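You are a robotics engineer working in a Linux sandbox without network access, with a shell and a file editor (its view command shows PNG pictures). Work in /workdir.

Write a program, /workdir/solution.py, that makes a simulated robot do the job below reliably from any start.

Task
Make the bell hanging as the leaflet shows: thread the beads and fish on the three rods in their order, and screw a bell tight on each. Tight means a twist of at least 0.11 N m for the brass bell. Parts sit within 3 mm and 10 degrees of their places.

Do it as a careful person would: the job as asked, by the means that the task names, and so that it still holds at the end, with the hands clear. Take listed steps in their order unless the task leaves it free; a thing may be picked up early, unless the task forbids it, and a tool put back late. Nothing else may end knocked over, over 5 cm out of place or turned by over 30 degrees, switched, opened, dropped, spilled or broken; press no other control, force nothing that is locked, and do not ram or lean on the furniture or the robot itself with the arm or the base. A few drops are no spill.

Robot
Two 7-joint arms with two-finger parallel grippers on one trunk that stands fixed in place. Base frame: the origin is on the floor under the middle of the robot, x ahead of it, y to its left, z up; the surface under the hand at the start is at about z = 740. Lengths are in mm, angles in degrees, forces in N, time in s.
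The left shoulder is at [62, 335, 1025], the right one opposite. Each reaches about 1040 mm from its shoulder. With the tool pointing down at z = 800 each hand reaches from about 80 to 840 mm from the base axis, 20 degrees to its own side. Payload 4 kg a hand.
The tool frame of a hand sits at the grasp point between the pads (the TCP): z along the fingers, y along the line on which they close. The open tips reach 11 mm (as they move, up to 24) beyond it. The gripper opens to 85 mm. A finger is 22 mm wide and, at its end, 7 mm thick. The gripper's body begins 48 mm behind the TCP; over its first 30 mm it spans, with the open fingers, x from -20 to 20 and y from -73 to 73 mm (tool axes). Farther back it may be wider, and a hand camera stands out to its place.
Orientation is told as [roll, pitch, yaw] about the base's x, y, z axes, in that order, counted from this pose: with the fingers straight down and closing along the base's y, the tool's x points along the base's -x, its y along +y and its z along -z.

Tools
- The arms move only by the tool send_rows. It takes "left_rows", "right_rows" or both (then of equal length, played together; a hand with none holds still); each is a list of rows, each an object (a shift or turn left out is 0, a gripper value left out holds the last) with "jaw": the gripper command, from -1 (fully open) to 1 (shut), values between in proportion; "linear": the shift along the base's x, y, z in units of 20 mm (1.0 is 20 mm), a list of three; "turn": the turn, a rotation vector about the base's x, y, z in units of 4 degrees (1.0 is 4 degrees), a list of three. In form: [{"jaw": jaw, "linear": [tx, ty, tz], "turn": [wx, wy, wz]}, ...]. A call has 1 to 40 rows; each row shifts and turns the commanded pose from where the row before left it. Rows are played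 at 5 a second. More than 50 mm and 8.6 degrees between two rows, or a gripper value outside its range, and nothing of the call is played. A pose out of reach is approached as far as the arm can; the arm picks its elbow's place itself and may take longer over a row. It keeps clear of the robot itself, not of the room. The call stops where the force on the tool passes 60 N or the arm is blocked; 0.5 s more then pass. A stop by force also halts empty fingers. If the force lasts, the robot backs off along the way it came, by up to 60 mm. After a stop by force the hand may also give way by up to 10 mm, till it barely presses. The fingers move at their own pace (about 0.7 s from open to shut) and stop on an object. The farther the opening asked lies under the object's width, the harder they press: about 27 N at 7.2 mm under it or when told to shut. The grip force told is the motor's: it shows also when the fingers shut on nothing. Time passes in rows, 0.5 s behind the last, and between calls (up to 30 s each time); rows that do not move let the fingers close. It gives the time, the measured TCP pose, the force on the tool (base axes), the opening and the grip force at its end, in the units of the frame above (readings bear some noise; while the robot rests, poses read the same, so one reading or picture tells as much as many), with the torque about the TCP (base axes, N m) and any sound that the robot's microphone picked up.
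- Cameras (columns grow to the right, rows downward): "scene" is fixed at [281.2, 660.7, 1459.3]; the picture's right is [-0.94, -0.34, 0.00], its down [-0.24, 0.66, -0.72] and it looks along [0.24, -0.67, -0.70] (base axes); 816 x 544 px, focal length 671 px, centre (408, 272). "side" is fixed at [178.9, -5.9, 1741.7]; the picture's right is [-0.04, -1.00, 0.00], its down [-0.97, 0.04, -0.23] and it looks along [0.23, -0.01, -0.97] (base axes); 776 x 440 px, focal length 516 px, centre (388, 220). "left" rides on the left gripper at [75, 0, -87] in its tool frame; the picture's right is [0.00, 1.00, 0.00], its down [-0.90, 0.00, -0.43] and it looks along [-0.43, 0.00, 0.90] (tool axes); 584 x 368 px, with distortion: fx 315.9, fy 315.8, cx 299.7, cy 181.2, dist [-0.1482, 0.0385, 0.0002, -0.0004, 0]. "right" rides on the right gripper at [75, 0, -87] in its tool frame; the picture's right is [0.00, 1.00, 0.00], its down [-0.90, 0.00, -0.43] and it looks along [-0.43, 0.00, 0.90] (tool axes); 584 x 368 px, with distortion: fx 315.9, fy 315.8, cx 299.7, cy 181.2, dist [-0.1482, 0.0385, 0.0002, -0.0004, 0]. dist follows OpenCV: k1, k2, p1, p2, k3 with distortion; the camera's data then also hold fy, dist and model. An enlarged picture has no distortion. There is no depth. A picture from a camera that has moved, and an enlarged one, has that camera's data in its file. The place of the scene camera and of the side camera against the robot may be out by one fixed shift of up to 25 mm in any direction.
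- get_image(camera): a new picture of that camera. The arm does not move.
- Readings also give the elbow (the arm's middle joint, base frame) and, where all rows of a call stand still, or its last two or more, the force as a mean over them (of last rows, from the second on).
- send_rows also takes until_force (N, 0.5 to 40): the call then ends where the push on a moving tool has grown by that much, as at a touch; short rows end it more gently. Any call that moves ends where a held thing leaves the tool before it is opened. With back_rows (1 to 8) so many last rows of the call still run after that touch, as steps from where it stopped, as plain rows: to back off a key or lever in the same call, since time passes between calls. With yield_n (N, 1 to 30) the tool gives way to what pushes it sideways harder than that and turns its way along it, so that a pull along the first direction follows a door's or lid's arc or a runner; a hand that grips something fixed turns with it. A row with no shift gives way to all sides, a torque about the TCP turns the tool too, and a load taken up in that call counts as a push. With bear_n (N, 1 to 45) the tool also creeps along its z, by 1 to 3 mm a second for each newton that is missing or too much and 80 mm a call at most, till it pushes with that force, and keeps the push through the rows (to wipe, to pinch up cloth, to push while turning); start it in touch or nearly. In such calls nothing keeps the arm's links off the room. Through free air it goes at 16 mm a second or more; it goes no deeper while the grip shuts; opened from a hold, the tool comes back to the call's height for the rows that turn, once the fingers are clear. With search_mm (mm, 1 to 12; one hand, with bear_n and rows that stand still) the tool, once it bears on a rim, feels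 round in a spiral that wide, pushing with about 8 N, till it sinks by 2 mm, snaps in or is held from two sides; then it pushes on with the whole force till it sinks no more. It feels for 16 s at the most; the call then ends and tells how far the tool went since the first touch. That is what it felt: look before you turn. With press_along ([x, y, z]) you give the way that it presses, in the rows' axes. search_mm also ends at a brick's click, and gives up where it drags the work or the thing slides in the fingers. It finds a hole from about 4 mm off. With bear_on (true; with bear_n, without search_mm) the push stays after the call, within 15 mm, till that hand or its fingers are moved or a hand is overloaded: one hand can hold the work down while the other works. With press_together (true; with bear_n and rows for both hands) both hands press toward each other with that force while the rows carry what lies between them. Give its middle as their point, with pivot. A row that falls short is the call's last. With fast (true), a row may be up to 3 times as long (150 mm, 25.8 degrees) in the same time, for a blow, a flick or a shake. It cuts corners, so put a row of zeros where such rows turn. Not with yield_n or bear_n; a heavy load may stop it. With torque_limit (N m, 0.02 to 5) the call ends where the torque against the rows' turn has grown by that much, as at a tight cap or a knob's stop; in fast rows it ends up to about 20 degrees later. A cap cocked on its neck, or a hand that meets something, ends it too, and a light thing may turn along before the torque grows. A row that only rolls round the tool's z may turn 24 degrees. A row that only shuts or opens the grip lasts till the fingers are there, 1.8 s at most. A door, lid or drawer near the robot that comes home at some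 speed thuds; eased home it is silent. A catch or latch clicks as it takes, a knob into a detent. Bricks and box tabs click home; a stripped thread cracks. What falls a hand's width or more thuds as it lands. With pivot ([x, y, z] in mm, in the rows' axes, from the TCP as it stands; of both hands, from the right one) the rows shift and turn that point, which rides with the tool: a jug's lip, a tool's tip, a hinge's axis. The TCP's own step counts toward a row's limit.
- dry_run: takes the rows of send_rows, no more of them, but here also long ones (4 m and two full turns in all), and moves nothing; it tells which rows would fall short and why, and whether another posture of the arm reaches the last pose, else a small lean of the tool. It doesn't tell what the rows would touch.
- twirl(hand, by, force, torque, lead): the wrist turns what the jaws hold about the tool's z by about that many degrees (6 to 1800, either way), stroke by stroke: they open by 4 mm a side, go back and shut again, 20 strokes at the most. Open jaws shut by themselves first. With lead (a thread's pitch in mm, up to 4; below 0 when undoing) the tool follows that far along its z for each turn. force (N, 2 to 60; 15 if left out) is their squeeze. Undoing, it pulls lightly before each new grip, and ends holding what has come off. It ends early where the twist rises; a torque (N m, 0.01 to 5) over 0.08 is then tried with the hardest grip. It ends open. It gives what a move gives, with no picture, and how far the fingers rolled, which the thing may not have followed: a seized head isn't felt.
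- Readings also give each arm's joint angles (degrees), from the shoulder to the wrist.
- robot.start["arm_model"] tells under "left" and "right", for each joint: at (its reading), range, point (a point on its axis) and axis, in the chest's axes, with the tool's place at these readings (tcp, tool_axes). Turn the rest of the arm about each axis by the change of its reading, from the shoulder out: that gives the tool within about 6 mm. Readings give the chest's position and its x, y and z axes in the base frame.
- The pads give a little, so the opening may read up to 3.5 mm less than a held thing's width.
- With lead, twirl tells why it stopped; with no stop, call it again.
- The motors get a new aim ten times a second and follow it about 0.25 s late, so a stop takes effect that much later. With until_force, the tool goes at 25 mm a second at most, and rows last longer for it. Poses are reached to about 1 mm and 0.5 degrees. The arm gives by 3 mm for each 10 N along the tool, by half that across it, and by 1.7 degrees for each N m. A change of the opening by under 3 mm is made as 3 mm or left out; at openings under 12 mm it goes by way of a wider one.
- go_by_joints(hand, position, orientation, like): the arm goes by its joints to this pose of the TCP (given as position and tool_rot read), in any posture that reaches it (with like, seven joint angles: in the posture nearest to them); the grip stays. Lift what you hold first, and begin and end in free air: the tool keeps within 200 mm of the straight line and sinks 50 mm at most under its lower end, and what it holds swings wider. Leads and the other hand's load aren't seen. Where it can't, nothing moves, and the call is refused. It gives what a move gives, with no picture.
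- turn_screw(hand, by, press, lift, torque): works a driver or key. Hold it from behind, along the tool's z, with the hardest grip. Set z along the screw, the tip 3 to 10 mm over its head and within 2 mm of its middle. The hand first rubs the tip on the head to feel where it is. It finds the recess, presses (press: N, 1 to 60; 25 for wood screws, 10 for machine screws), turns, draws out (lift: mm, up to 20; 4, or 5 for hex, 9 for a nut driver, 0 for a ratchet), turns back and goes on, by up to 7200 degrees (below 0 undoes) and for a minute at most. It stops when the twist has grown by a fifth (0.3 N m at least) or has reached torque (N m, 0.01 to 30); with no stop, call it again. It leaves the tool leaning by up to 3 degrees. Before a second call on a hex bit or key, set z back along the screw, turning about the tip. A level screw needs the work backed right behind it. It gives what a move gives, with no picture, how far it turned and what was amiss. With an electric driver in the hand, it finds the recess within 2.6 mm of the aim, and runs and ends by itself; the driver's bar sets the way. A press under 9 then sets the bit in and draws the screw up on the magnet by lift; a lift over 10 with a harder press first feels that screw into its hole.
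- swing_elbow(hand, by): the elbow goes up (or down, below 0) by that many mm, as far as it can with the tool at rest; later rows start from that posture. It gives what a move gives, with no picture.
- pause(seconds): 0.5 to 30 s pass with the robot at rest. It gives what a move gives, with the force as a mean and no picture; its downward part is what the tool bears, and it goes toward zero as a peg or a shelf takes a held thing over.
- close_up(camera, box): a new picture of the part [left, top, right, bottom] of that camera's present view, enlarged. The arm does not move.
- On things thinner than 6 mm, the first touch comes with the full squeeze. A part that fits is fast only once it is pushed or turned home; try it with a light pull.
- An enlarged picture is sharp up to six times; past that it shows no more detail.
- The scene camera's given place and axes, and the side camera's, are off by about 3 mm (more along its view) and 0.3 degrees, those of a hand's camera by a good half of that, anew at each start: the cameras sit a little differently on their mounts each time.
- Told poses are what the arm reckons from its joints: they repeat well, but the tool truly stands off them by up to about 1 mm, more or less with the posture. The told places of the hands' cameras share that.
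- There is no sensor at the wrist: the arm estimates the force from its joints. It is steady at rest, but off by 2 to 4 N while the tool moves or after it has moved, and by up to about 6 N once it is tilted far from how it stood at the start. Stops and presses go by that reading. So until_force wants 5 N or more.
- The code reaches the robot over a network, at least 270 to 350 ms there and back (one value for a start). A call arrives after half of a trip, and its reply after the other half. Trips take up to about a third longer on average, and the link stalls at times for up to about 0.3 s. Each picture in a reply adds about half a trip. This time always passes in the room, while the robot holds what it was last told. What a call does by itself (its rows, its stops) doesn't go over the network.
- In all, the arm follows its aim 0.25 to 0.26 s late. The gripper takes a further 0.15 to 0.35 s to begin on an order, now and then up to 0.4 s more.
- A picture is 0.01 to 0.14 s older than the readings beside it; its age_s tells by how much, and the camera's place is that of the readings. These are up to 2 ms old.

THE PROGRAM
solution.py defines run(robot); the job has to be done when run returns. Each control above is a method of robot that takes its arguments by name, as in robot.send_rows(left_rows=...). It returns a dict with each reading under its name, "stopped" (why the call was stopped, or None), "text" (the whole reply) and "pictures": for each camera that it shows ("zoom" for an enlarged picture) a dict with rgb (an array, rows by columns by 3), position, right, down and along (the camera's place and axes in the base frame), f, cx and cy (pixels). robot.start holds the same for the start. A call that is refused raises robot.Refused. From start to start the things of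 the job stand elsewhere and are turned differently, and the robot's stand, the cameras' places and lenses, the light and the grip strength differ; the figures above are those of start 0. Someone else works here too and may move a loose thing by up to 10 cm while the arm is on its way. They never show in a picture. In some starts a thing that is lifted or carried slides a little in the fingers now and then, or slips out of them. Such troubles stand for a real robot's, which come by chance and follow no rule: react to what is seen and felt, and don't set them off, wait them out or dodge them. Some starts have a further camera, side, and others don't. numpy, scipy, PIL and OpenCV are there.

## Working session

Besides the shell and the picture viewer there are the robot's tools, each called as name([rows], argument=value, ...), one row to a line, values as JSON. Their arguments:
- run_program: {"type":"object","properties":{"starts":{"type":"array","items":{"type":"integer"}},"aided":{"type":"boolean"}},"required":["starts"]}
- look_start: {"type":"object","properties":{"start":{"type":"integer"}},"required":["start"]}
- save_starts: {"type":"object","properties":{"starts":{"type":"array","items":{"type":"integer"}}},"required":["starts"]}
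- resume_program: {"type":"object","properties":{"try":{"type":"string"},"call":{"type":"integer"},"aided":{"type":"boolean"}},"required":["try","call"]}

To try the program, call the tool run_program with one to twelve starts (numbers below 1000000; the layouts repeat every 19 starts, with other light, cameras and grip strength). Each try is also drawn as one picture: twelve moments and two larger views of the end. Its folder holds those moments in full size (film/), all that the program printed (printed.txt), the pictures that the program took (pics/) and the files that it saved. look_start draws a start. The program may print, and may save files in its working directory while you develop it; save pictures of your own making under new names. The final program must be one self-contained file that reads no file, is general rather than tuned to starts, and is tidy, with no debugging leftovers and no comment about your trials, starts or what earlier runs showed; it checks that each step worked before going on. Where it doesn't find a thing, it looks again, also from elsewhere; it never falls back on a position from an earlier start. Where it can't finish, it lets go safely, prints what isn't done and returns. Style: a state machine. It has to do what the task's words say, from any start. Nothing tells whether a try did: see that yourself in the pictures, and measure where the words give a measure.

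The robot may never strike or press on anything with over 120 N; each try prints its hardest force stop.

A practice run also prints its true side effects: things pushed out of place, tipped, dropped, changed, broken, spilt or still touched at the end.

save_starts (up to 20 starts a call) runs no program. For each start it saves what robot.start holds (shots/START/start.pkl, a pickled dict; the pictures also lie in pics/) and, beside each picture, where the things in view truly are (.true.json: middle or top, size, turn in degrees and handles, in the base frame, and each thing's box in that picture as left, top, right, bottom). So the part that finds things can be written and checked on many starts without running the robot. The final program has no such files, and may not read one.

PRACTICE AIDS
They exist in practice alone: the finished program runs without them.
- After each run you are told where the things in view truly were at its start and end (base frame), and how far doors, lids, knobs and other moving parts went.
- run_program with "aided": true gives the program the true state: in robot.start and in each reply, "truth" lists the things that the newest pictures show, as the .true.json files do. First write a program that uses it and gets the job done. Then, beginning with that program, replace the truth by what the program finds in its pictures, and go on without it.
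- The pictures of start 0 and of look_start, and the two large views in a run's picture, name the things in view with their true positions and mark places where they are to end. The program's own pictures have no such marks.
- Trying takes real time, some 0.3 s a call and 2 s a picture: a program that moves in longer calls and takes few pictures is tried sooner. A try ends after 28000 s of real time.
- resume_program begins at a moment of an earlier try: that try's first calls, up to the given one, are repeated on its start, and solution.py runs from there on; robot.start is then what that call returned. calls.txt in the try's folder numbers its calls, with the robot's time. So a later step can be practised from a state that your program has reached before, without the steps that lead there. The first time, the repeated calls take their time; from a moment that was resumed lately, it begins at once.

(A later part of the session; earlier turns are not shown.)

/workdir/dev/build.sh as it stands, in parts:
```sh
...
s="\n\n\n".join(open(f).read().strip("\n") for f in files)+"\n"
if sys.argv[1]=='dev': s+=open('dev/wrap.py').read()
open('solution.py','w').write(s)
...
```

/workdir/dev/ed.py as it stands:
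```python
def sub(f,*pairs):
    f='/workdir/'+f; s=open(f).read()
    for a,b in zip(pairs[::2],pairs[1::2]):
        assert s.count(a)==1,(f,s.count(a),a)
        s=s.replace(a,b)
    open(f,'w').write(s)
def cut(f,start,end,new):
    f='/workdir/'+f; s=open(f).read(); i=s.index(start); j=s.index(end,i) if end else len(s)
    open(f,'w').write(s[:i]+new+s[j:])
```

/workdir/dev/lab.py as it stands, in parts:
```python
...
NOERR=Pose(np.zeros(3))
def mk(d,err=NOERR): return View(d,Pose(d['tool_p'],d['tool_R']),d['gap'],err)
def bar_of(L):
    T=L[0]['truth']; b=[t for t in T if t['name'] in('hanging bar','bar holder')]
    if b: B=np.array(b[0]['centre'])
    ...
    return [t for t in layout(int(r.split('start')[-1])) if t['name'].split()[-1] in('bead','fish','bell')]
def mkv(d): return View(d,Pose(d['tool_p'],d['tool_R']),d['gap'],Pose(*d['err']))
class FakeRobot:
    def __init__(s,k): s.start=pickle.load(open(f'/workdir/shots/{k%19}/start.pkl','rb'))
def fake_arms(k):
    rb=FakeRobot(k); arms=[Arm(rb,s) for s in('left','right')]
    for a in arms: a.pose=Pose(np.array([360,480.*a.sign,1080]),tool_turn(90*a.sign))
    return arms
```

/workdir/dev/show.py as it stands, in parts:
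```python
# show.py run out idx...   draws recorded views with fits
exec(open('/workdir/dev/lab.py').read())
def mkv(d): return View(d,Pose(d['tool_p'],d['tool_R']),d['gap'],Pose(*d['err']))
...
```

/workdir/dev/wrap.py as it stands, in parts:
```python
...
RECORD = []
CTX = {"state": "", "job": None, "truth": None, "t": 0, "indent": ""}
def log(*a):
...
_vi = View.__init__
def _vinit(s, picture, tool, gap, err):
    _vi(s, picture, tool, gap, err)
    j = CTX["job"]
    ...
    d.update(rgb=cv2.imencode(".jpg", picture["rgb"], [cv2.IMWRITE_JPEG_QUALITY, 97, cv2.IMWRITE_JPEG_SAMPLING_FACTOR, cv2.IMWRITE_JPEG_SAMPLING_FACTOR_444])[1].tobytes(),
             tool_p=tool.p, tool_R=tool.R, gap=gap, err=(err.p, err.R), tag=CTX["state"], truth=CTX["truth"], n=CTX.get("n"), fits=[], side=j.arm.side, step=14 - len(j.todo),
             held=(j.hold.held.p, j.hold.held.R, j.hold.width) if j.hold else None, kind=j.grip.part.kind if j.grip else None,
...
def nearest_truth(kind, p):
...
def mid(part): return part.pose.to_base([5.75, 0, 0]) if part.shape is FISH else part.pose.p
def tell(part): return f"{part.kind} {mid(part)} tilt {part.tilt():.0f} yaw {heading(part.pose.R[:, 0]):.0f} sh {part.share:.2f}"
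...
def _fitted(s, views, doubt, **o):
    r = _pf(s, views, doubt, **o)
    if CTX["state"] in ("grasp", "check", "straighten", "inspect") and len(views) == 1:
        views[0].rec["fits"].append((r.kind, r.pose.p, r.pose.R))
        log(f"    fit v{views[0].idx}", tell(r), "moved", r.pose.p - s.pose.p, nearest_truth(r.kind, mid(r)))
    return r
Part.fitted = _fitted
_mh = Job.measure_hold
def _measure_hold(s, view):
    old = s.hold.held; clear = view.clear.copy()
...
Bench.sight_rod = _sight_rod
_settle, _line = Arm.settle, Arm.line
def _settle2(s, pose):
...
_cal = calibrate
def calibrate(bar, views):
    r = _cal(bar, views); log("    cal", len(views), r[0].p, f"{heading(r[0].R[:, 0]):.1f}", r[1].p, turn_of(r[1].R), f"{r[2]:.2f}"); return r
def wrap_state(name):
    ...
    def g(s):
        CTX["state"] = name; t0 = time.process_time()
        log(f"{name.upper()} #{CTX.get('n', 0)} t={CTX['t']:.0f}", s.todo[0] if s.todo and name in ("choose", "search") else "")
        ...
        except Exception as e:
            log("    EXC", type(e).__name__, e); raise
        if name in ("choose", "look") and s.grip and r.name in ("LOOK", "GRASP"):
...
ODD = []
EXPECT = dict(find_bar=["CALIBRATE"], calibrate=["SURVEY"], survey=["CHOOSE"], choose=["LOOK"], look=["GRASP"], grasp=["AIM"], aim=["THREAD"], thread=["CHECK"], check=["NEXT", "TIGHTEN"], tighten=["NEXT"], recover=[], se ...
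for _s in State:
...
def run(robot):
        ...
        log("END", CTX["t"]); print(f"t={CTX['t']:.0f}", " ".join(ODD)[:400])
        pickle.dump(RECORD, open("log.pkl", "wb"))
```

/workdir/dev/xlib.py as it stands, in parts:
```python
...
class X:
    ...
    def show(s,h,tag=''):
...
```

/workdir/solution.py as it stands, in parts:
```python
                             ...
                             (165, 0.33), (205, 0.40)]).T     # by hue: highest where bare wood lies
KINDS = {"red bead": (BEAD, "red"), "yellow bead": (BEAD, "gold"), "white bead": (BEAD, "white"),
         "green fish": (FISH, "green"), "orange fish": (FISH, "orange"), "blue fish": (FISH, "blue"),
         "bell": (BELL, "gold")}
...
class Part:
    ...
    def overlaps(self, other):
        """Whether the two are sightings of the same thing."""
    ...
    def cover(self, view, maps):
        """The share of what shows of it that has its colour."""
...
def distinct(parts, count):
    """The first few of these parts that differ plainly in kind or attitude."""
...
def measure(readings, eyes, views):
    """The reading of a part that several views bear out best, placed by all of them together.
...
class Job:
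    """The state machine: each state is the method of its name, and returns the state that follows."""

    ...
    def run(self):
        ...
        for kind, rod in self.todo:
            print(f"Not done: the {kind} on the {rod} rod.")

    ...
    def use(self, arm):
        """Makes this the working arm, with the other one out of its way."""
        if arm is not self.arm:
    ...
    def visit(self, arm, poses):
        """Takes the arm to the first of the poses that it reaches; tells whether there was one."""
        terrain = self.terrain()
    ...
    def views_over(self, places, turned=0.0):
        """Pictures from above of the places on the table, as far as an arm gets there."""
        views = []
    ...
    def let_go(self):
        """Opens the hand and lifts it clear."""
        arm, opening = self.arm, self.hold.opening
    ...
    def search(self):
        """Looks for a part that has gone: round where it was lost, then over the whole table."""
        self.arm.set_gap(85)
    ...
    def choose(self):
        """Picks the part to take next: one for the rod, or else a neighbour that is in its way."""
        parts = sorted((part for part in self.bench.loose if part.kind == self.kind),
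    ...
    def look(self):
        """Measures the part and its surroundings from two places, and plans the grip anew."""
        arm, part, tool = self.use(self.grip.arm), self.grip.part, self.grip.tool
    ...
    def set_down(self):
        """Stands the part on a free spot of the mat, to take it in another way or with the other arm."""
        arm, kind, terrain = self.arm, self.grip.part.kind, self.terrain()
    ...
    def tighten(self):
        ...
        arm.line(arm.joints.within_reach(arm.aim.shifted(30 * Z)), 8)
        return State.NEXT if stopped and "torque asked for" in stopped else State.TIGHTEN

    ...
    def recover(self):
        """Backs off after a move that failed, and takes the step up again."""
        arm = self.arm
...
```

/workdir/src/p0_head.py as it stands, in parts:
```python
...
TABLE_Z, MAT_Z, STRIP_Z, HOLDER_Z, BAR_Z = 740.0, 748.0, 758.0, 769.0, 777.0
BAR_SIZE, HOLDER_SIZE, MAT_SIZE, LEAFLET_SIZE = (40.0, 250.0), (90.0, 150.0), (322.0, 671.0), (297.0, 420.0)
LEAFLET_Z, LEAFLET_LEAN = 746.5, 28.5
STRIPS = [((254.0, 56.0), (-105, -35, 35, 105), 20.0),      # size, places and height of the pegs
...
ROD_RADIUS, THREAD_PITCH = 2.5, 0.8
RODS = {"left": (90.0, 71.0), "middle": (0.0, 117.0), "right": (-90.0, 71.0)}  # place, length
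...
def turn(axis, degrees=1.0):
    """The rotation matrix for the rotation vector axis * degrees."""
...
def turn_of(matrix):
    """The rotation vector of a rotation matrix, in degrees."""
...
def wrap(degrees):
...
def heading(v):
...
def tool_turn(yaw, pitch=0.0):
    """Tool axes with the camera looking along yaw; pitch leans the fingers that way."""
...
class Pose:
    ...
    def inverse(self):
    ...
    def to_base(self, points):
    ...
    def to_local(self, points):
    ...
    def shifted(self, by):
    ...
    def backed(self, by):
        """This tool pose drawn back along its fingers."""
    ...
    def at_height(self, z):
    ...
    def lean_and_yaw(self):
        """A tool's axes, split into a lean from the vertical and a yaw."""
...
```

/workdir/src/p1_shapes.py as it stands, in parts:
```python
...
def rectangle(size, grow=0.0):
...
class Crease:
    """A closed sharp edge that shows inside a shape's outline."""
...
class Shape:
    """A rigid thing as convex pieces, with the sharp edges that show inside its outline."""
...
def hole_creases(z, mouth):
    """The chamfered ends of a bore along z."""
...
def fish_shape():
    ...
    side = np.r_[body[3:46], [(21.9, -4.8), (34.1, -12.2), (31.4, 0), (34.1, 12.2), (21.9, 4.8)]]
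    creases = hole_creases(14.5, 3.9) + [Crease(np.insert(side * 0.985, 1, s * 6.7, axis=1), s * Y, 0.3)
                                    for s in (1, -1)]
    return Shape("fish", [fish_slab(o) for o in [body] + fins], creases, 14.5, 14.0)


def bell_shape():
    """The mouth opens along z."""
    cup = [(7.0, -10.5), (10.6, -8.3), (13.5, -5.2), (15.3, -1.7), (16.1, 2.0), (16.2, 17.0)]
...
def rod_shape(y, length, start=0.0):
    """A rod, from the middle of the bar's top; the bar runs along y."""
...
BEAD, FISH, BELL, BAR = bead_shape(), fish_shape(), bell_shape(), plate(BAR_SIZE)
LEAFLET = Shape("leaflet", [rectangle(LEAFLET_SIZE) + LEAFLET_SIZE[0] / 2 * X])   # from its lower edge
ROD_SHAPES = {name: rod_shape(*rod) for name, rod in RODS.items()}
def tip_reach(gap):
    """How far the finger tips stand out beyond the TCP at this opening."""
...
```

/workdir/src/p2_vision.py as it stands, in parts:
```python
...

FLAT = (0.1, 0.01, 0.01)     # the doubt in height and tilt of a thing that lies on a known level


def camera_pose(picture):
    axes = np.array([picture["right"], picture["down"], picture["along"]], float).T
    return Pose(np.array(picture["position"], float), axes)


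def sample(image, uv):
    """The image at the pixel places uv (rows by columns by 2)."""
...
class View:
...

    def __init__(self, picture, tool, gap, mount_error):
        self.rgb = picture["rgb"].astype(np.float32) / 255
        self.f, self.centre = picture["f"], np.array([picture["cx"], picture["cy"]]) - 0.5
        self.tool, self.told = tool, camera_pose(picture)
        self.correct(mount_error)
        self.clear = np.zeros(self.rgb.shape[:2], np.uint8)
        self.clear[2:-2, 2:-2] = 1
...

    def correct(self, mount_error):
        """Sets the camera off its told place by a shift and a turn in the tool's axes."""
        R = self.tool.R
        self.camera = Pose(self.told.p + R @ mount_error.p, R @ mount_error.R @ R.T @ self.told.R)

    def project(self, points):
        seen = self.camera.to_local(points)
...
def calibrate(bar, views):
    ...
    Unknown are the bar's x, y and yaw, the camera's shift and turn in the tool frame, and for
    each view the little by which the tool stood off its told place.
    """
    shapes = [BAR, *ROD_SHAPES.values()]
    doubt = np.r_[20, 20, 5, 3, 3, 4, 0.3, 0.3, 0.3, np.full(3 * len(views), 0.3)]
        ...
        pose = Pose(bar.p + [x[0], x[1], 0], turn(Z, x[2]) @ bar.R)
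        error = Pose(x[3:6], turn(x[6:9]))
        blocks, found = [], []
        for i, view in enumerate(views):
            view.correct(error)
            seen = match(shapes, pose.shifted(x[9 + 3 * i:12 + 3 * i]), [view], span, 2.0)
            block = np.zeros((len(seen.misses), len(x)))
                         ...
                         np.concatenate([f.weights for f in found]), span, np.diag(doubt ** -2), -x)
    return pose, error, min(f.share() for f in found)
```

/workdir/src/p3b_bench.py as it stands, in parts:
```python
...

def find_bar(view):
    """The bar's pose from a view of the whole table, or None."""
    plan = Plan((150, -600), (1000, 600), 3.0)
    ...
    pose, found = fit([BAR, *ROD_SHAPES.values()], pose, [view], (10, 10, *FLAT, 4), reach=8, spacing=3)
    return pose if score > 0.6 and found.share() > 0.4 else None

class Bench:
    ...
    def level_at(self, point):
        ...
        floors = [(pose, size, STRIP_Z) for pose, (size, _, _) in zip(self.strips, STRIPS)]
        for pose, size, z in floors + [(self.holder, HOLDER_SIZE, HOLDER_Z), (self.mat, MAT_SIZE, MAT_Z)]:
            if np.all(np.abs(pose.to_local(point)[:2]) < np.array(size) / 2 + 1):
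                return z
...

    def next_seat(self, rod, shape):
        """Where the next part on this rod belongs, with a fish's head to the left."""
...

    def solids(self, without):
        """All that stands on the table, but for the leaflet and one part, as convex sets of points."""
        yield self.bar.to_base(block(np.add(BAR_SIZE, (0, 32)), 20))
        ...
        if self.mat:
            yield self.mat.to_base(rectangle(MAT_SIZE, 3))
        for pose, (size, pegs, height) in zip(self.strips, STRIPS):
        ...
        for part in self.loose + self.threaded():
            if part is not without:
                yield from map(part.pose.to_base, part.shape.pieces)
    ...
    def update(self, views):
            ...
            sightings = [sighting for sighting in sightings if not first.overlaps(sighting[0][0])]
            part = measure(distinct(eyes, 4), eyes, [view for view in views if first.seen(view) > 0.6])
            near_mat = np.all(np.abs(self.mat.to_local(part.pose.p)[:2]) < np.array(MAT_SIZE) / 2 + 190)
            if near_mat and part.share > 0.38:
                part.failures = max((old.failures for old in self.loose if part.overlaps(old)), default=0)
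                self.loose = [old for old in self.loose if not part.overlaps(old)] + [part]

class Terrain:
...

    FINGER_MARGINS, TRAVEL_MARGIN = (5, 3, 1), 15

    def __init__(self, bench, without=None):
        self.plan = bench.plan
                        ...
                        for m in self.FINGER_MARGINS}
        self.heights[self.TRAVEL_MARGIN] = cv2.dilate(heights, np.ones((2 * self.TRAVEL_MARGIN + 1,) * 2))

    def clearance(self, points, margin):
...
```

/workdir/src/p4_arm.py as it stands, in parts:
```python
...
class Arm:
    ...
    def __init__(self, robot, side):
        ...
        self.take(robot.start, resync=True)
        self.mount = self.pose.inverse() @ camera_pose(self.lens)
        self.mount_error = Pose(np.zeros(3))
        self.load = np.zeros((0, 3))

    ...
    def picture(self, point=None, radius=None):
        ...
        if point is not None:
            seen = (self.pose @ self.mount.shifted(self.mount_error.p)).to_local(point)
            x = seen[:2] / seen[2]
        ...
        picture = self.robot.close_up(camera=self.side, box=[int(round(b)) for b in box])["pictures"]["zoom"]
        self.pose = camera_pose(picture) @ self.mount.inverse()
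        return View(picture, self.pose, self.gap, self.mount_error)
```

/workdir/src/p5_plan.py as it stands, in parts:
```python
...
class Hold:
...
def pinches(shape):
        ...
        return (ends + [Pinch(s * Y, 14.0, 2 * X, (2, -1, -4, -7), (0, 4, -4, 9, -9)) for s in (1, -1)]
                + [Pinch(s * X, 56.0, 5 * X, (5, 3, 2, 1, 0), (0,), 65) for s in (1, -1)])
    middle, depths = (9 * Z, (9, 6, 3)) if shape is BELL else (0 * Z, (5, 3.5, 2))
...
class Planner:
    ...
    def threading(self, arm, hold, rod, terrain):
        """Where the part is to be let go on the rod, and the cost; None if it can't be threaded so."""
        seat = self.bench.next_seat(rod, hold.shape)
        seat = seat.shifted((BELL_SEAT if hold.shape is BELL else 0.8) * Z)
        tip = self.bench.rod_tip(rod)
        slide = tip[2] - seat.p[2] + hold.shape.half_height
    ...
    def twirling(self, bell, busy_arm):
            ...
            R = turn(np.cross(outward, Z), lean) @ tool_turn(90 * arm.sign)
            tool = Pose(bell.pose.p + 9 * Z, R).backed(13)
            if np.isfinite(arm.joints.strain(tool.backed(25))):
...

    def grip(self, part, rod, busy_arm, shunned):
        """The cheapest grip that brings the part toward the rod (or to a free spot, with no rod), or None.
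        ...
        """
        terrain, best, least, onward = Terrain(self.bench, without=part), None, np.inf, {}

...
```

```bash
cd /workdir; cp -r src /tmp/src_old; python - <<'E'
exec(open('dev/ed.py').read())
# ---- shapes
sub('src/p1_shapes.py',
'''    creases = hole_creases(14.5, 3.9) + [Crease(np.insert(side * 0.985, 1, s * 6.7, axis=1), s * Y, 0.3)
                                    for s in (1, -1)]
''','''    creases = hole_creases(14.5, 3.9)
    for s in (1, -1):
        creases.append(Crease(np.insert(side * 0.985, 1, s * 6.7, axis=1), s * Y, 0.3))
        for x, z, facing, within in ((21.9, 4.8, 73, 41), (33.8, 12.0, 62, 45)):      # waist and fin tip
            across = np.array([[x, -6.3, s * z], [x, 6.3, s * z]])
            creases.append(Crease(across, turn(Y, -s * facing) @ X, 0.6, 0, within))
''')
# ---- vision: camera from reading and mount
sub('src/p2_vision.py',
'''def camera_pose(picture):
    axes = np.array([picture["right"], picture["down"], picture["along"]], float).T
    return Pose(np.array(picture["position"], float), axes)


''','',
'def __init__(self, picture, tool, gap, mount_error):','def __init__(self, picture, tool, gap, mount):',
'''        self.tool, self.told = tool, camera_pose(picture)
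        self.correct(mount_error)
''','''        self.tool, self.camera = tool, tool @ mount
''',
'''    def correct(self, mount_error):
        """Sets the camera off its told place by a shift and a turn in the tool's axes."""
        R = self.tool.R
        self.camera = Pose(self.told.p + R @ mount_error.p, R @ mount_error.R @ R.T @ self.told.R)

''','',
'def calibrate(bar, views):','def calibrate(bar, mount, views):',
'''        error = Pose(x[3:6], turn(x[6:9]))
''','''        true_mount = Pose(mount.p + x[3:6], turn(x[6:9]) @ mount.R)
''',
'            view.correct(error)\n','            view.camera = view.tool @ true_mount\n',
'    return pose, error, min(f.share() for f in found)','    return pose, true_mount, np.mean([f.share() for f in found])',
'''    each view the little by which the tool stood off its told place.
''','''    each view the little by which the tool stood off its told place.
    Returns the bar, the camera in the tool frame, and the share of the edges that bear them out.
''')
sub('src/p4_arm.py',
'''        self.mount = self.pose.inverse() @ camera_pose(self.lens)
        self.mount_error = Pose(np.zeros(3))
''','''        axes = np.array([self.lens[name] for name in ("right", "down", "along")], float).T
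        self.mount = self.pose.inverse() @ Pose(np.array(self.lens["position"], float), axes)
''',
'(self.pose @ self.mount.shifted(self.mount_error.p)).to_local(point)','(self.pose @ self.mount).to_local(point)',
'''        self.pose = camera_pose(picture) @ self.mount.inverse()
        return View(picture, self.pose, self.gap, self.mount_error)''','''        return View(picture, self.pose, self.gap, self.mount)''')
# ---- bench
sub('src/p3b_bench.py',
'''def find_bar(view):
    """The bar's pose from a view of the whole table, or None."""''','''def find_bar(view):
    """The bar's pose from a view of the whole table, or None."""''',
'return pose if score > 0.6 and found.share() > 0.4 else None','return levelled(pose, BAR_Z) if score > 0.5 and found.share() > 0.35 else None',
'''        for pose, size, z in floors + [(self.holder, HOLDER_SIZE, HOLDER_Z), (self.mat, MAT_SIZE, MAT_Z)]:
            if np.all(np.abs(pose.to_local(point)[:2]) < np.array(size) / 2 + 1):''',
'''        floors += [(self.holder, HOLDER_SIZE, HOLDER_Z), (self.mat, np.add(MAT_SIZE, 2 * MAT_RIM), MAT_Z)]
        for pose, size, z in floors:
            if np.all(np.abs(pose.to_local(point)[:2]) < np.array(size) / 2 + 1):''',
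'yield self.mat.to_base(rectangle(MAT_SIZE, 3))','yield self.mat.to_base(rectangle(MAT_SIZE, MAT_RIM))',
'"""All that stands on the table, but for the leaflet and one part, as convex sets of points."""','"""All that stands on the table, but for the leaflet and the given parts, as convex sets of points."""',
'if part is not without:','if part not in without:',
'def __init__(self, bench, without=None):','def __init__(self, bench, without=()):',
'''        self.heights[self.TRAVEL_MARGIN] = cv2.dilate(heights, np.ones((2 * self.TRAVEL_MARGIN + 1,) * 2))
''','''        self.heights[self.TRAVEL_MARGIN] = cv2.dilate(np.maximum(heights, self.TRAVEL_FLOOR),
                                                      np.ones((2 * self.TRAVEL_MARGIN + 1,) * 2))
''',
'''    FINGER_MARGINS, TRAVEL_MARGIN = (5, 3, 1), 15
''','''    FINGER_MARGINS, TRAVEL_MARGIN = (5, 3, 1), 15
    TRAVEL_FLOOR = MAT_Z + 36       # a loose part may have been moved to anywhere
''',
'''            part = measure(distinct(eyes, 4), eyes, [view for view in views if first.seen(view) > 0.6])
''','''            showing = [view for view in views if first.seen(view) > 0.6]
            part = measure(distinct(eyes, 4), eyes, showing)
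            known = [old for old in self.loose if part.overlaps(old)]
            if len(showing) == 1 and any(old.views > 1 and old.fitted(showing, STILL).merit > 0.8 * part.merit
                                         for old in known):
                continue
''',
'''                part.failures = max((old.failures for old in self.loose if part.overlaps(old)), default=0)
                self.loose = [old for old in self.loose if not part.overlaps(old)] + [part]''',
'''                part.failures = max((old.failures for old in known), default=0)
                self.loose = [old for old in self.loose if old not in known] + [part]''')
sub('src/p2_vision.py','''FLAT = (0.1, 0.01, 0.01)     # the doubt in height and tilt of a thing that lies on a known level
''','''FLAT = (0.1, 0.01, 0.01)     # the doubt in height and tilt of a thing that lies on a known level
STILL = (1, 1, 0.5, 1, 1, 2)  # the doubt in the pose of a part that has been measured and has not moved
''')
sub('src/p0_head.py','LEAFLET_Z, LEAFLET_LEAN = 746.5, 28.5','LEAFLET_Z, LEAFLET_LEAN, MAT_RIM = 746.5, 28.5, 3.5')
cut('src/p3b_bench.py','    def next_seat(self','    def solids(self','''    def seat(self, rod, shape, place=None):
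        """Where a part belongs at this place on the rod (else on top), with a fish's head to the left."""
        height = sum(2 * part.shape.half_height for part in self.stacks[rod][:place]) + shape.half_height
        return self.bar @ Pose(np.array([0, RODS[rod][0], height]), turn(Z, -90))

    def threaded(self):
        return [part for stack in self.stacks.values() for part in stack]

    def skews(self):
        """For each fish on the rods, the topmost first: its rod, its place there, and how far it is turned."""
        return [(rod, place, wrap(heading(part.pose.R[:, 0]) - heading(self.bar.R[:, 0]) + 90))
                for rod, stack in self.stacks.items() for place, part in reversed(list(enumerate(stack)))
                if part.shape is FISH]

    def move_bar(self, bar):
        for part in self.threaded():
            part.pose = bar @ self.bar.inverse() @ part.pose
        self.bar = bar

    def bare_rod(self, rod):
        """What stands out of the rod over its parts."""
        filled = sum(2 * part.shape.half_height for part in self.stacks[rod])
        return rod_shape(*RODS[rod], min(filled, RODS[rod][1] - 2))

    def sight_bar(self, view, rods):
        """Where the bar is by this view of it and of these rods with their parts."""
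        shapes, onto_bar = [BAR], self.bar.inverse()
        for rod in rods:
            pieces = [(onto_bar @ part.pose).to_base(piece) for part in self.stacks[rod] for piece in part.shape.pieces]
            shapes.append(Shape("work", self.bare_rod(rod).pieces + pieces))
        return fit(shapes, self.bar, [view], (3, 3, 0.5, 0.2, 0.2, 1.5), reach=4)[0]

    def sight_tip(self, rod, view):
        """Where the rod's tip is by this close view, or None if it isn't near its place. The bar follows it."""
        bar, found = fit([self.bare_rod(rod)], self.sight_bar(view, [rod]), [view], (0.7, 0.7, 0.3, 0.1, 0.1, 0.1),
                         reach=1.5, spacing=0.5)
        if found.share() < 0.3:
            return None
        self.move_bar(levelled(bar, BAR_Z))
        return bar.to_base([0, *RODS[rod]])

    def sight_part(self, rod, place, view):
        """Measures how far a part on a rod is turned and how high it stands; tells whether it is there."""
        part = self.stacks[rod][place]
        seat = self.seat(rod, part.shape, place)
        seen = part.fitted([view], (0.7, 0.7, 2, 1, 1, 15))
        if part.shape is FISH and seen.share < 0.6:
            turned = (Part(part.kind, seat @ Pose(0 * Z, turn(Z, yaw))) for yaw in range(0, 360, 12))
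            seen = max(seen, *(other.fitted([view], (0.7, 0.7, 1, 1, 1, 15)) for other in turned),
                       key=lambda other: other.merit)
        if seen.share < 0.35 or seen.cover(view, self.colours(view)) < 0.33:
            return False
        height = seen.pose.p[2] if part.shape is BELL else seat.p[2]
        part.pose = levelled(Pose(seat.p, seen.pose.R), height)
        return True

''')
# ---- planner
sub('src/p5_plan.py',
'''        seat = self.bench.next_seat(rod, hold.shape)
        seat = seat.shifted((BELL_SEAT if hold.shape is BELL else 0.8) * Z)
''','''        hold = replace(hold, held=Pose(hold.held.p * [1, 0, 1], hold.held.R))
        seat = self.bench.seat(rod, hold.shape).shifted((BELL_SEAT if hold.shape is BELL else 0.8) * Z)
''',
'Terrain(self.bench, without=part), None','Terrain(self.bench, [part]), None',
'''    def grip(self, part, rod, busy_arm, shunned):''','''    def straightening(self, rod, poses, busy_arm):
        """The arm and the hold, by nose and tail, that take a fish on the rod through these poses."""
        terrain = Terrain(self.bench, [part for part in self.bench.stacks[rod] if part.shape is FISH])
        options = []
        for lean, yaw, way in product((50, 55, 45, 35), (90, -90), (1, -1)):
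            tool = Pose(FISH_MIDDLE, tool_turn(yaw, way * lean)).backed(tip_reach(FISH_LENGTH) - 10)
            hold = Hold(FISH, tool.inverse(), FISH_LENGTH, FISH_LENGTH + 13)
            tools = [hold.tool_for(pose).backed(back) for pose in poses for back in (0, 20, 45)]
            room = min(terrain.room(tool, hold.opening, hold.width) for tool in tools)
            for arm in self.arms if room else ():
                strain = max(arm.joints.strain(tool) for tool in (tools[0], tools[2], tools[-3]))
                options.append((ROOM_COST[room] + strain + abs(lean - 50) / 10 + (arm is not busy_arm), arm, hold))
        cost, arm, hold = min(options, key=lambda option: option[0], default=(np.inf, None, None))
        if np.isinf(cost):
            raise OutOfReach("no hand gets at the fish")
        return arm, hold

    def grip(self, part, rod, busy_arm, shunned):''',
'''[Pinch(s * X, 56.0, 5 * X, (5''','''[Pinch(s * X, FISH_LENGTH, FISH_MIDDLE, (5''',
'''            tool = Pose(bell.pose.p + 9 * Z, R).backed(13)''','''            tool = Pose(bell.pose.p + 9 * Z, R).backed(6)''')
sub('src/p1_shapes.py','''LEAFLET = Shape(''','''FISH_LENGTH, FISH_MIDDLE = 56.5, 5.3 * X
LEAFLET = Shape(''')
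E
cat > src/p6_job.py <<'E'
# ---------------------------------------------------------------- the job

STEPS = [("red bead", "left"), ("yellow bead", "middle"), ("red bead", "right"),
         ("green fish", "left"), ("orange fish", "middle"), ("green fish", "right"),
         ("yellow bead", "left"), ("white bead", "middle"), ("yellow bead", "right"),
         ("blue fish", "middle"), ("red bead", "middle"),
         ("bell", "left"), ("bell", "right"), ("bell", "middle")]
OVERVIEWS = [(380, 40, 5), (450, 150, 15), (330, -60, -5), (450, 0, 25)]       # x, y, pitch
SURVEYS = [[(-150, -100), (60, -100), (60, -300), (-150, -300), (-150, 100), (60, 100), (60, 300), (-150, 300)],
           [(-260, 0), (-50, 0), (150, 0), (150, 220), (100, 440), (-100, 440), (-50, 220), (-260, 220),
            (-260, -220), (-50, -220), (-100, -440), (100, -440), (150, -220)]]  # from the bar's middle
LOOKS = [(0, -8), (0, 5), (30, -8), (180, -8), (0, 20), (30, 5), (-30, 15), (0, 35)]    # yaw, pitch
NUDGES = [(0, 0), (0, 0), (-1.3, 0), (1.3, 0), (0, 1.2), (0, -1.2), (-2.4, 0), (2.4, 0)]   # tool x, y
TIGHT = 0.22                # N m
MOST_SKEW = 5.0             # of a fish on its rod, before it is turned straight
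MOST_VISITS = 12            # of one state within one step


class State(Enum):
    READY = auto()
    FIND_BAR = auto()
    CALIBRATE = auto()
    SURVEY = auto()
    CHOOSE = auto()
    SEARCH = auto()
    LOOK = auto()
    GRASP = auto()
    SET_DOWN = auto()
    AIM = auto()
    THREAD = auto()
    CHECK = auto()
    TIGHTEN = auto()
    INSPECT = auto()
    STRAIGHTEN = auto()
    NEXT = auto()
    RECOVER = auto()
    FINISH = auto()
    DONE = auto()


# Where the job goes on, with an empty hand, after a move of that state has failed; else at CHOOSE.
TAKE_UP = {State.READY: State.READY, State.FIND_BAR: State.FIND_BAR, State.CALIBRATE: State.READY,
           State.SURVEY: State.SURVEY, State.THREAD: State.CHECK, State.CHECK: State.CHECK,
           State.TIGHTEN: State.TIGHTEN, State.INSPECT: State.INSPECT, State.STRAIGHTEN: State.INSPECT}


class Job:
    """The state machine: each state is the method of its name, and returns the state that follows."""

    def __init__(self, robot):
        self.robot = robot
        self.arms = [Arm(robot, side) for side in ("left", "right")]
        self.arm = self.arms[0]
        self.todo, self.slack, self.visits, self.failed = list(STEPS), [], Counter(), None
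        self.bench, self.planner = None, None
        self.grip, self.hold, self.shunned = None, None, []
        self.tip, self.release, self.lost_at = None, None, None

    @property
    def kind(self):
        return self.todo[0][0]

    @property
    def rod(self):
        return self.todo[0][1]

    def run(self):
        state = State.READY
        while state is not State.DONE:
            self.visits[state] += 1
            if self.visits[state] > MOST_VISITS:
                state = State.FINISH
            try:
                state = getattr(self, state.name.lower())()
            except (Dropped, Blocked, self.robot.Refused) as trouble:
                if state is State.FINISH:
                    break
                self.failed = self.failed if state is State.RECOVER else state
                state = self.after_drop() if isinstance(trouble, Dropped) and self.hold else State.RECOVER
        self.report()

    def report(self):
        for kind, rod in self.todo:
            print(f"Not done: the {kind} on the {rod} rod.")
        for rod in self.slack:
            print(f"Not done: the bell on the {rod} rod is not tight.")
        for rod, _, skew in self.bench.skews() if self.bench else ():
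            if abs(skew) > 10:
                print(f"Not done: a fish on the {rod} rod stands {abs(skew):.0f} degrees askew.")

    # ------------------------------------------------------------ helpers

    def terrain(self):
        return Terrain(self.bench) if self.bench else None

    def use(self, arm):
        """Makes this the working arm, with the other one out of its way."""
        if arm is not self.arm:
            self.arm.park(self.terrain())
            self.arm = arm
        return arm

    def visit(self, arm, poses):
        """Takes the arm to the first of the poses that it reaches; tells whether there was one."""
        terrain = self.terrain()
        for pose in poses:
            pose = terrain.raised_clear(pose, arm.points())
            if np.isfinite(arm.joints.strain(pose)):
                try:
                    self.use(arm).fly(pose, terrain)
                    return True
                except OutOfReach:
                    continue
        return False

    def views_over(self, places, turned=0.0):
        """Pictures from above of the places on the table, as far as an arm gets there."""
        views = []
        for place in places:
            point = np.r_[place[:2], MAT_Z]
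            for arm in sorted(self.arms, key=lambda arm: -arm.sign * point[1] - 120 * (arm is self.arm)):
                if self.visit(arm, (arm.pose_to_see(point, 350, tool_turn((yaw + more) * arm.sign, pitch), (0, -11))
                                    for more in (turned, 0) for yaw, pitch in LOOKS)):
                    views.append(arm.picture(point, 150))
                    break
        return views

    def let_go(self):
        """Opens the hand and lifts it clear."""
        arm, opening = self.arm, self.hold.opening
        self.hold, arm.load = None, np.zeros((0, 3))
        arm.set_gap(opening)
        arm.line(arm.joints.within_reach(arm.aim.shifted(15 * Z)), 8)

    def measure_hold(self):
        """Looks how the part sits in the hand; tells whether it showed."""
        def fitted(pose, doubt):
            return Part(self.grip.part.kind, view.tool @ pose).fitted([view], doubt, axes=view.tool.R)

        arm, shape, held = self.arm, self.hold.shape, self.hold.held
        view = arm.picture(arm.pose.to_base(held.p), max(shape.radius + 8, 32))
        part = fitted(held, (1.5, 0.8, 1.5, 1, 8, 1))
        if part.share < 0.6 or shape is FISH:
            slid = (Pose(held.p + [x, 0, z], turn(Y, tilt) @ held.R)
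                    for x, z, tilt in product((-4, 0, 4), (0, 4, 8), (-24, -10, 0, 10, 24)))
            part = max(part, *(fitted(pose, (3, 0.8, 3, 2, 12, 2)) for pose in slid), key=lambda part: part.merit)
        if arm.gap < self.hold.width - 6:
            raise Dropped
        if part.share > 0.3:
            self.hold = replace(self.hold, held=view.tool.inverse() @ part.pose)
            arm.load = self.hold.held.to_base(shape.points)
        return part.share > 0.3

    def put_on_rod(self):
        """Counts the part as threaded, until it is checked."""
        shape = KINDS[self.kind][0]
        seat = self.bench.seat(self.rod, shape).shifted(BELL_SEAT * Z * (shape is BELL))
        self.bench.stacks[self.rod].append(Part(self.kind, seat))

    def after_drop(self):
        self.hold, self.arm.load = None, np.zeros((0, 3))
        self.lost_at, self.arm.aim = self.arm.pose.p, self.arm.pose
        if self.failed is State.THREAD:
            self.put_on_rod()
            return State.CHECK
        return State.SEARCH

    def askew(self):
        """The fish that are to be turned straight."""
        return [fish for fish in self.bench.skews() if abs(fish[2]) > MOST_SKEW]

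    # ------------------------------------------------------------ states: getting to know the table

    def ready(self):
        for arm in self.arms:
            arm.go_home()
            arm.park(None)
        return State.FIND_BAR

    def find_bar(self):
        """Looks for the bar over the whole table: at first, and when it is no longer at its place."""
        x, y, pitch = OVERVIEWS[(self.visits[State.FIND_BAR] - 1) % len(OVERVIEWS)]
        self.arm.fly(Pose(np.array([x, y * self.arm.sign, 1110.0]), tool_turn(0, pitch)), self.terrain())
        bar = find_bar(self.arm.picture())
        if bar is None:
            return State.FIND_BAR
        if self.bench and self.bench.leaflet:
            self.bench.move_bar(bar)
            return State.AIM if self.hold else State.CHOOSE
        self.bench = Bench(bar)
        self.planner = Planner(self.bench, self.arms)
        return State.CALIBRATE

    def calibrate(self):
        for arm in self.arms:
            point, views = self.bench.bar.p + 20 * Z, []
            for yaw, distance in ((10, 360), (100, 290), (190, 360), (280, 290), (10, 250)):
                if self.visit(arm, (arm.pose_to_see(point, distance, tool_turn(yaw * arm.sign, pitch), (0, -8))
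                                    for pitch in (0, -15, 15, -30, 30))):
                    views.append(arm.picture(point, 105))
            if len(views) < 2:
                return State.FIND_BAR
            bar, mount, share = calibrate(self.bench.bar, arm.mount, views)
            if share < 0.45:
                return State.FIND_BAR
            self.bench.bar, arm.mount = levelled(bar, BAR_Z), mount
        return State.SURVEY

    def survey(self):
        middle = self.bench.bar.p
        views = self.views_over([middle[:2] + offset for offset in SURVEYS[0]], 60 * (self.visits[State.SURVEY] - 1))
        if self.visit(self.arm, [Pose(np.array([middle[0] - back, middle[1], 1050.0]), tool_turn(0, 28))
                                 for back in (30, 80, 130)]):
            views.append(self.arm.picture())
        if not self.bench.find_fixtures(views):
            return State.SURVEY
        self.bench.update(views[:-1])
        return State.CHOOSE

    def search(self):
        """Looks for a part that has gone: round where it was lost, then over the whole table."""
        self.arm.set_gap(85)
        if self.lost_at is not None:
            rounds, self.lost_at = [[self.lost_at - 55 * Y, self.lost_at + 55 * Y]], None
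        else:
            rounds = [[self.bench.bar.p[:2] + offset] for offset in SURVEYS[self.visits[State.SEARCH] % 2]]
        for places in rounds:
            self.bench.update(self.views_over(places, 70 * (self.visits[State.SEARCH] // 2 % 4)))
            if sum(part.kind == self.kind for part in self.bench.loose) >= sum(k == self.kind for k, _ in self.todo):
                break
        return State.CHOOSE

    # ------------------------------------------------------------ states: taking a part

    def choose(self):
        """Picks the part to take next: one for the rod, or else a neighbour that is in its way."""
        parts = sorted((part for part in self.bench.loose if part.kind == self.kind),
                       key=lambda part: (part.failures, np.linalg.norm(part.pose.p - self.bench.rod_tip(self.rod))))
        if not parts:
            return State.SEARCH
        grips = []
        for part in parts:
            grips += filter(None, [self.planner.grip(part, self.rod, self.arm, self.shunned)])
            if grips and grips[-1].cost < 4:
                break
        if not grips and self.visits[State.SEARCH]:
            neighbours = [other for other in self.bench.loose if other not in parts
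                          and any(np.linalg.norm(other.pose.p - part.pose.p) < 80 for part in parts)]
            grips += filter(None, (self.planner.grip(part, None, self.arm, self.shunned) for part in neighbours))
        if not grips:
            self.shunned, self.lost_at = [], parts[self.visits[State.SEARCH] % len(parts)].pose.p
            return State.SEARCH
        self.grip = min(grips, key=lambda grip: grip.cost + 6 * grip.part.failures)
        return State.LOOK

    def look(self):
        """Measures the part and its surroundings from two places, and plans the grip anew."""
        arm, part, tool = self.use(self.grip.arm), self.grip.part, self.grip.tool
        point, yaw, views = part.pose.p, tool.lean_and_yaw()[1], []
        arm.set_gap(85)
        turns = [tool_turn(yaw), tool.R, *(tool_turn(other * arm.sign, pitch) for other, pitch in LOOKS)]
        if self.visit(arm, (arm.pose_to_see(point, 260, R, (14, -16)) for R in turns)):
            views += [arm.picture(point, 115), arm.picture(point, 42)]
        if self.visit(arm, (tool.backed(back) for back in (76, 55))):
            views.append(arm.picture(point, 42))
        self.bench.update(views)
        part = next((other for other in self.bench.loose if other.kind == part.kind and other.overlaps(part)), None)
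        if part is None:
            self.lost_at = point
            return State.CHOOSE if any(other.kind == self.kind for other in self.bench.loose) else State.SEARCH
        self.grip = self.planner.grip(part, self.grip.rod, arm, self.shunned)
        return State.GRASP if self.grip else State.CHOOSE

    def grasp(self):
        arm, part, hold = self.use(self.grip.arm), self.grip.part, self.grip.hold
        self.shunned.append((arm, self.grip.tool))
        arm.set_gap(hold.opening)
        arm.fly(self.grip.tool.backed(35), self.terrain())
        seen = part.fitted([arm.picture(part.pose.p, 42)], (2, 2, 0.5, 2, 2, 3))
        if seen.share < 0.35 or np.linalg.norm(seen.pose.p - part.pose.p) > 3:
            self.shunned.pop()
            return State.LOOK
        tool = self.grip.tool.shifted(0.7 * (seen.pose.p - part.pose.p) * [1, 1, 0])
        arm.line(tool.backed(30))
        arm.line(tool, 4, until_force=10)
        if np.linalg.norm(arm.pose.p - tool.p) < 3.5:
            arm.set_gap(0)
        if not -4.5 < arm.gap - hold.width < 3:
            part.failures += 1
            arm.set_gap(hold.opening)
            arm.line(tool.backed(35), 10)
            return State.LOOK
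        self.shunned.pop()
        self.bench.loose.remove(part)
        self.hold, arm.load = hold, hold.held.to_base(hold.shape.points)
        arm.line(arm.aim.shifted(12 * Z), 6)
        return State.AIM if self.grip.rod else State.SET_DOWN

    def set_down(self):
        """Stands the part on a free spot of the mat, to take it in another way or with the other arm."""
        arm, kind, terrain = self.arm, self.grip.part.kind, self.terrain()
        self.measure_hold()
        pose = self.planner.setting_down(arm, kind, self.hold, self.grip.rod, terrain)
        if pose is None:
            self.hold = self.grip.hold
            pose = self.grip.tool.shifted(Z) @ self.hold.held
        tool = self.hold.tool_for(pose)
        arm.fly(tool.shifted(15 * Z), terrain)
        arm.line(tool, 2, until_force=7)
        self.bench.loose.append(Part(kind, pose, failures=self.grip.part.failures))
        self.let_go()
        return State.CHOOSE

    # ------------------------------------------------------------ states: putting it on its rod

    def aim(self):
        """Holds the part beside the rod's tip and measures both from that one place."""
        arm, terrain = self.arm, self.terrain()
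        pose = self.planner.threading(arm, self.hold, self.rod, terrain)[0] if self.hold.threadable() else None
        tip = self.bench.rod_tip(self.rod)
        if pose is None or not self.visit(arm, [self.hold.hover(pose, tip)]):
            return State.SET_DOWN
        view = arm.picture((arm.pose.to_base(self.hold.held.p) + tip) / 2, 48)
        if not self.measure_hold():
            return State.SET_DOWN
        view.hide(arm.pose.to_base(arm.load), 1.5)
        self.tip = self.bench.sight_tip(self.rod, view)
        if self.tip is None:
            return State.AIM if self.visits[State.AIM] % 2 else State.FIND_BAR
        self.release = self.planner.threading(arm, self.hold, self.rod, self.terrain())[0]
        return State.THREAD if self.release and self.hold.threadable() else State.SET_DOWN

    def thread(self):
        arm, hold = self.arm, self.hold
        touching = hold.tool_for(Pose(self.tip + hold.shape.half_height * Z, self.release.R))
        nudge = NUDGES[(self.visits[State.THREAD] - 1) % len(NUDGES)]
        touching = touching.shifted(touching.R[:, :2] @ nudge * [1, 1, 0])
        way = self.bench.rod_tip(self.rod)[2] + hold.shape.half_height - self.release.p[2]
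        arm.line(arm.joints.within_reach(touching.at_height(arm.aim.p[2])), 15)
        arm.settle(touching.shifted(4 * Z))
        end = arm.aim.at_height(touching.p[2] - way - 1.0 * (hold.shape is BELL))
        stopped = arm.line(end.at_height(max(end.p[2], touching.p[2] - 8)), 1.5, until_force=8)
        if stopped and touching.p[2] - arm.pose.p[2] < (2.5 if hold.shape is BELL else 4.5):
            arm.line(arm.aim.at_height(touching.p[2] + 8), 4)
            return State.AIM
        if not stopped and hold.shape is not BELL:
            arm.line(end, 4, until_force=10)
        self.put_on_rod()
        self.let_go()
        return State.CHECK

    def check(self):
        """Looks whether the part sits at its place on the rod; if it does not show, also from other sides."""
        arm, bench, stack = self.arm, self.bench, self.bench.stacks[self.rod]
        seat, yaw = stack[-1].pose.p, arm.pose.lean_and_yaw()[1]
        arm.line(arm.joints.within_reach(arm.aim.at_height(max(arm.aim.p[2], bench.rod_tip(self.rod)[2] + 30))))
        for turned in (0, 70, -70):
            turns = [turn(Z, turned) @ arm.aim.R, tool_turn(yaw + turned),
                     *(tool_turn((other + turned) * arm.sign, pitch) for other, pitch in LOOKS)]
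            self.visit(arm, (arm.pose_to_see(seat, 190, R, (0, -3)) for R in turns))
            view, bar = arm.picture(seat, 48), bench.bar
            bench.move_bar(levelled(bench.sight_bar(view, [self.rod]), BAR_Z))
            if bench.sight_part(self.rod, len(stack) - 1, view):
                if stack[-1].shape is BELL:
                    self.slack = [self.rod]
                    return State.TIGHTEN
                return State.STRAIGHTEN if stack[-1].shape is FISH and self.askew() else State.NEXT
            bench.move_bar(bar)
        stack.pop()
        self.lost_at = seat
        return State.SEARCH

    def tighten(self):
        """Screws a slack bell down until the wrist feels the torque."""
        rod = self.slack[0]
        stack = self.bench.stacks[rod]
        seat = self.bench.seat(rod, BELL, len(stack) - 1)
        arm, tool = self.planner.twirling(stack[-1], self.arm)
        self.use(arm).set_gap(BELL.width + 12)
        arm.fly(tool.backed(30), self.terrain())
        arm.settle(tool.backed(20))
        if arm.line(arm.aim.backed(-20), 3, until_force=8):
            raise Blocked("the hand met something over the bell")
        for turns in range(1, 8):
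            stopped = arm.twirl(380, TIGHT)
            if stopped:
                break
            arm.line(tool.shifted(-min(turns * THREAD_PITCH, BELL_SEAT) * Z))
        arm.set_gap(BELL.width + 12)
        arm.line(arm.joints.within_reach(arm.aim.shifted(35 * Z)), 8)
        if stopped and "torque asked for" in stopped:
            stack[-1].pose = seat
            self.slack.pop(0)
        if self.slack:
            return State.TIGHTEN
        return State.INSPECT if len(self.todo) == 1 else State.NEXT

    def inspect(self):
        """Looks over the hanging from the front, for fish that stand askew and bells that stand high."""
        bench, middle = self.bench, self.bench.bar.p + 55 * Z
        yaw = (0, 20, -20)[(self.visits[State.INSPECT] - 1) % 3]
        if not any(self.visit(arm, (arm.pose_to_see(middle, 290, tool_turn(yaw * arm.sign, pitch), (0, -10))
                                    for pitch in (30, 20, 10)))
                   for arm in sorted(self.arms, key=lambda arm: arm is not self.arm)):
            raise OutOfReach("no arm gets in front of the hanging")
        self.arm.set_gap(85)
        bench.move_bar(levelled(bench.sight_bar(self.arm.picture(middle, 95), RODS), BAR_Z))
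        all_seen = True
        for rod, stack in bench.stacks.items():
            for place, part in enumerate(stack):
                if part.shape is not BEAD:
                    all_seen &= bench.sight_part(rod, place, self.arm.picture(part.pose.p, 48))
                rise = part.pose.p[2] - bench.seat(rod, part.shape, place).p[2]
                if rise > 2 and rod not in self.slack and self.visits[State.INSPECT] == 1:
                    self.slack.append(rod)
        if self.askew() and self.visits[State.STRAIGHTEN] < 6:
            return State.STRAIGHTEN
        if self.slack:
            return State.TIGHTEN
        return State.NEXT if all_seen or self.visits[State.INSPECT] >= 3 else State.INSPECT

    def straighten(self):
        """Takes a fish on its rod by nose and tail and turns it in line with the bar."""
        rod, place, skew = self.askew()[0]
        stack = self.bench.stacks[rod]
        poses = [stack[place].pose @ Pose(0 * Z, turn(Z, by)) for by in np.linspace(0, np.clip(-skew, -35, 35), 8)]
        arm, hold = self.planner.straightening(rod, poses[::7], self.arm)
        tools = [hold.tool_for(pose) for pose in poses]
        self.use(arm).set_gap(hold.opening)
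        arm.fly(tools[0].backed(45), self.terrain())
        if not arm.line(tools[0], 4, until_force=10):
            if stack[-1].shape is BELL and rod not in self.slack:
                self.slack.append(rod)
            arm.set_gap(hold.width - 5)
            arm.play(tools[1:], torque_limit=0.8)
            stack[place].pose = poses[-1]
            arm.set_gap(hold.opening)
        arm.line(arm.aim.backed(45), 8)
        return State.INSPECT

    def next(self):
        self.todo.pop(0)
        self.visits.clear()
        self.shunned, self.lost_at = [], None
        return State.CHOOSE if self.todo else State.FINISH

    # ------------------------------------------------------------ states: mishaps and the end

    def recover(self):
        """Backs off after a move that failed, and takes the step up again."""
        arm = self.arm
        arm.aim = arm.pose
        if not self.hold:
            arm.set_gap(arm.gap + 12)
        arm.line(arm.joints.within_reach(arm.aim.shifted(40 * Z)), 10)
        if self.hold:
            return State.AIM if self.grip.rod else State.SET_DOWN
        return TAKE_UP.get(self.failed, State.CHOOSE)

    def finish(self):
        if self.hold:
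            self.grip.rod = None
            self.set_down()
        self.arm.park(self.terrain())
        return State.DONE


def run(robot):
    Job(robot).run()
E
python - <<'E'
exec(open('/workdir/dev/ed.py').read())
sub('dev/wrap.py',
'def _vinit(s, picture, tool, gap, err):\n    _vi(s, picture, tool, gap, err)','def _vinit(s, picture, tool, gap, mount):\n    _vi(s, picture, tool, gap, mount)',
'err=(err.p, err.R)','mount=(mount.p, mount.R)',
'''    if CTX["state"] in ("grasp", "check", "straighten", "inspect") and len(views) == 1:
        views[0].rec["fits"].append((r.kind, r.pose.p, r.pose.R))
        log(f"    fit v{views[0].idx}", tell(r), "moved", r.pose.p - s.pose.p, nearest_truth(r.kind, mid(r)))
''','''    CTX["view"] = views[0]
    if CTX["state"] in ("grasp", "check", "straighten", "inspect") and len(views) == 1 and not views[0].rec["fits"]:
        views[0].rec["fits"].append((r.kind, r.pose.p, r.pose.R))
        log(f"    fit v{views[0].idx}", tell(r), "moved", r.pose.p - s.pose.p, nearest_truth(r.kind, mid(r)))
''')
cut('dev/wrap.py','def _measure_hold','_settle, _line','''def _measure_hold(s):
    old = s.hold.held
    r = _mh(s); view = CTX["view"]
    new = s.hold.held; part = Part(s.grip.part.kind, view.tool @ new)
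    part.share = match([part.shape], part.pose, [view], 0.6).share()
    view.rec["fits"].append((part.kind, part.pose.p, part.pose.R))
    log(f"    hold v{view.idx} gap {s.arm.gap} held", new.p, "d", new.p - old.p, "dturn", turn_of(new.R @ old.R.T), f"slant {s.hold.slant():.0f} sh {part.share:.2f}", nearest_truth(part.kind, mid(part)))
    return r
Job.measure_hold = _measure_hold
_sr = Bench.sight_tip
def _sight_tip(s, rod, view):
    old = s.rod_tip(rod); r = _sr(s, rod, view)
    view.rec["tip"] = r
    log("    rod", rod, r, "d", None if r is None else r - old)
    return r
Bench.sight_tip = _sight_tip
_sp = Bench.sight_part
def _sight_part(s, rod, place, view):
    r = _sp(s, rod, place, view)
    if not r: log("    NOT SEEN", rod, place, f"v{view.idx}")
    return r
Bench.sight_part = _sight_part
def P2(p): return None if p is None else (p.p.copy(), p.R.copy())
def snap(j):
    b = j.bench; pt = lambda q: (q.kind, P2(q.pose), q.share, q.views, q.failures)
    return dict(state=CTX["state"], n=CTX.get("n", 0), todo=list(j.todo), slack=list(j.slack), arm=j.arm.side, view=len(RECORD),
                arms=[(P2(a.pose), P2(a.mount), a.q, a.gap) for a in j.arms], hold=j.hold and (j.grip.part.kind, P2(j.hold.held), j.hold.width, j.hold.opening),
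                bench=b and dict(bar=P2(b.bar), holder=P2(b.holder), mat=P2(b.mat), leaflet=P2(b.leaflet), strips=[P2(q) for q in b.strips],
                                 loose=[pt(q) for q in b.loose], stacks={r: [pt(q) for q in st] for r, st in b.stacks.items()}))
SNAPS = []
''')
sub('dev/wrap.py','''def calibrate(bar, views):
    r = _cal(bar, views); log("    cal", len(views), r[0].p, f"{heading(r[0].R[:, 0]):.1f}", r[1].p, turn_of(r[1].R),''','''def calibrate(bar, mount, views):
    r = _cal(bar, mount, views); log("    cal", len(views), r[0].p, f"{heading(r[0].R[:, 0]):.1f}", r[1].p, turn_of(r[1].R @ mount.R.T),''',
'CTX["state"] = name; t0 = time.process_time()','CTX["state"] = name; t0 = time.process_time(); SNAPS.append(snap(s))',
'tighten=["NEXT"], recover=[], search=[], inspect=["FINISH"])','tighten=["NEXT", "INSPECT"], recover=[], search=[], inspect=["NEXT"])',
'''        pickle.dump(RECORD, open("log.pkl", "wb"))''','''        pickle.dump(RECORD, open("log.pkl", "wb")); pickle.dump(SNAPS, open("snaps.pkl", "wb"))
        if job.bench: print("skews", [round(k[2]) for k in job.bench.skews()])''',
'''            log("    EXC", type(e).__name__, e); raise''','''            log("    EXC", type(e).__name__, e); ODD.append(f"{14 - len(s.todo)}:{name}!{type(e).__name__}"); raise''')
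cut('dev/lab.py','def mkv(d)','class FakeRobot','''def mkv(d):
    if 'mount' in d: return View(d,Pose(d['tool_p'],d['tool_R']),d['gap'],Pose(*d['mount']))
    return mk(d,Pose(*d['err']))
def restore(S,k):
    def pt(t): return Part(t[0],Pose(*t[1]),t[2],0,t[3],t[4])
    B=S['bench']; b=Bench(Pose(*B['bar']))
    for n in('holder','mat','leaflet'): setattr(b,n,B[n] and Pose(*B[n]))
    b.strips=[Pose(*q) for q in B['strips']]; b.loose=[pt(t) for t in B['loose']]; b.stacks={r:[pt(t) for t in s] for r,s in B['stacks'].items()}
    arms=fake_arms(k)
    for a,(p,m,q,g) in zip(arms,S['arms']): a.pose=a.aim=Pose(*p); a.mount=Pose(*m); a.q=q; a.gap=g
    return b,arms
''')
sub('dev/lab.py',"def mk(d,err=NOERR): return View(d,Pose(d['tool_p'],d['tool_R']),d['gap'],err)",
"""def mk(d,err=NOERR):
    tool=Pose(d['tool_p'],d['tool_R']); m=tool.inverse()@Pose(np.array(d['position'],float),np.array([d['right'],d['down'],d['along']],float).T)
    return View(d,tool,d['gap'],Pose(m.p+err.p,err.R@m.R))""")
sub('dev/show.py',"def mkv(d): return View(d,Pose(d['tool_p'],d['tool_R']),d['gap'],Pose(*d['err']))\n","")
E
dev/build.sh dev; grep -n "next_seat\|mount_error\|camera_pose\|sight_rod" solution.py
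```

```text
['src/p0_head.py', 'src/p1_shapes.py', 'src/p2_vision.py', 'src/p3_find.py', 'src/p3b_bench.py', 'src/p4_arm.py', 'src/p5_plan.py', 'src/p6_job.py'] 2072 lines
```

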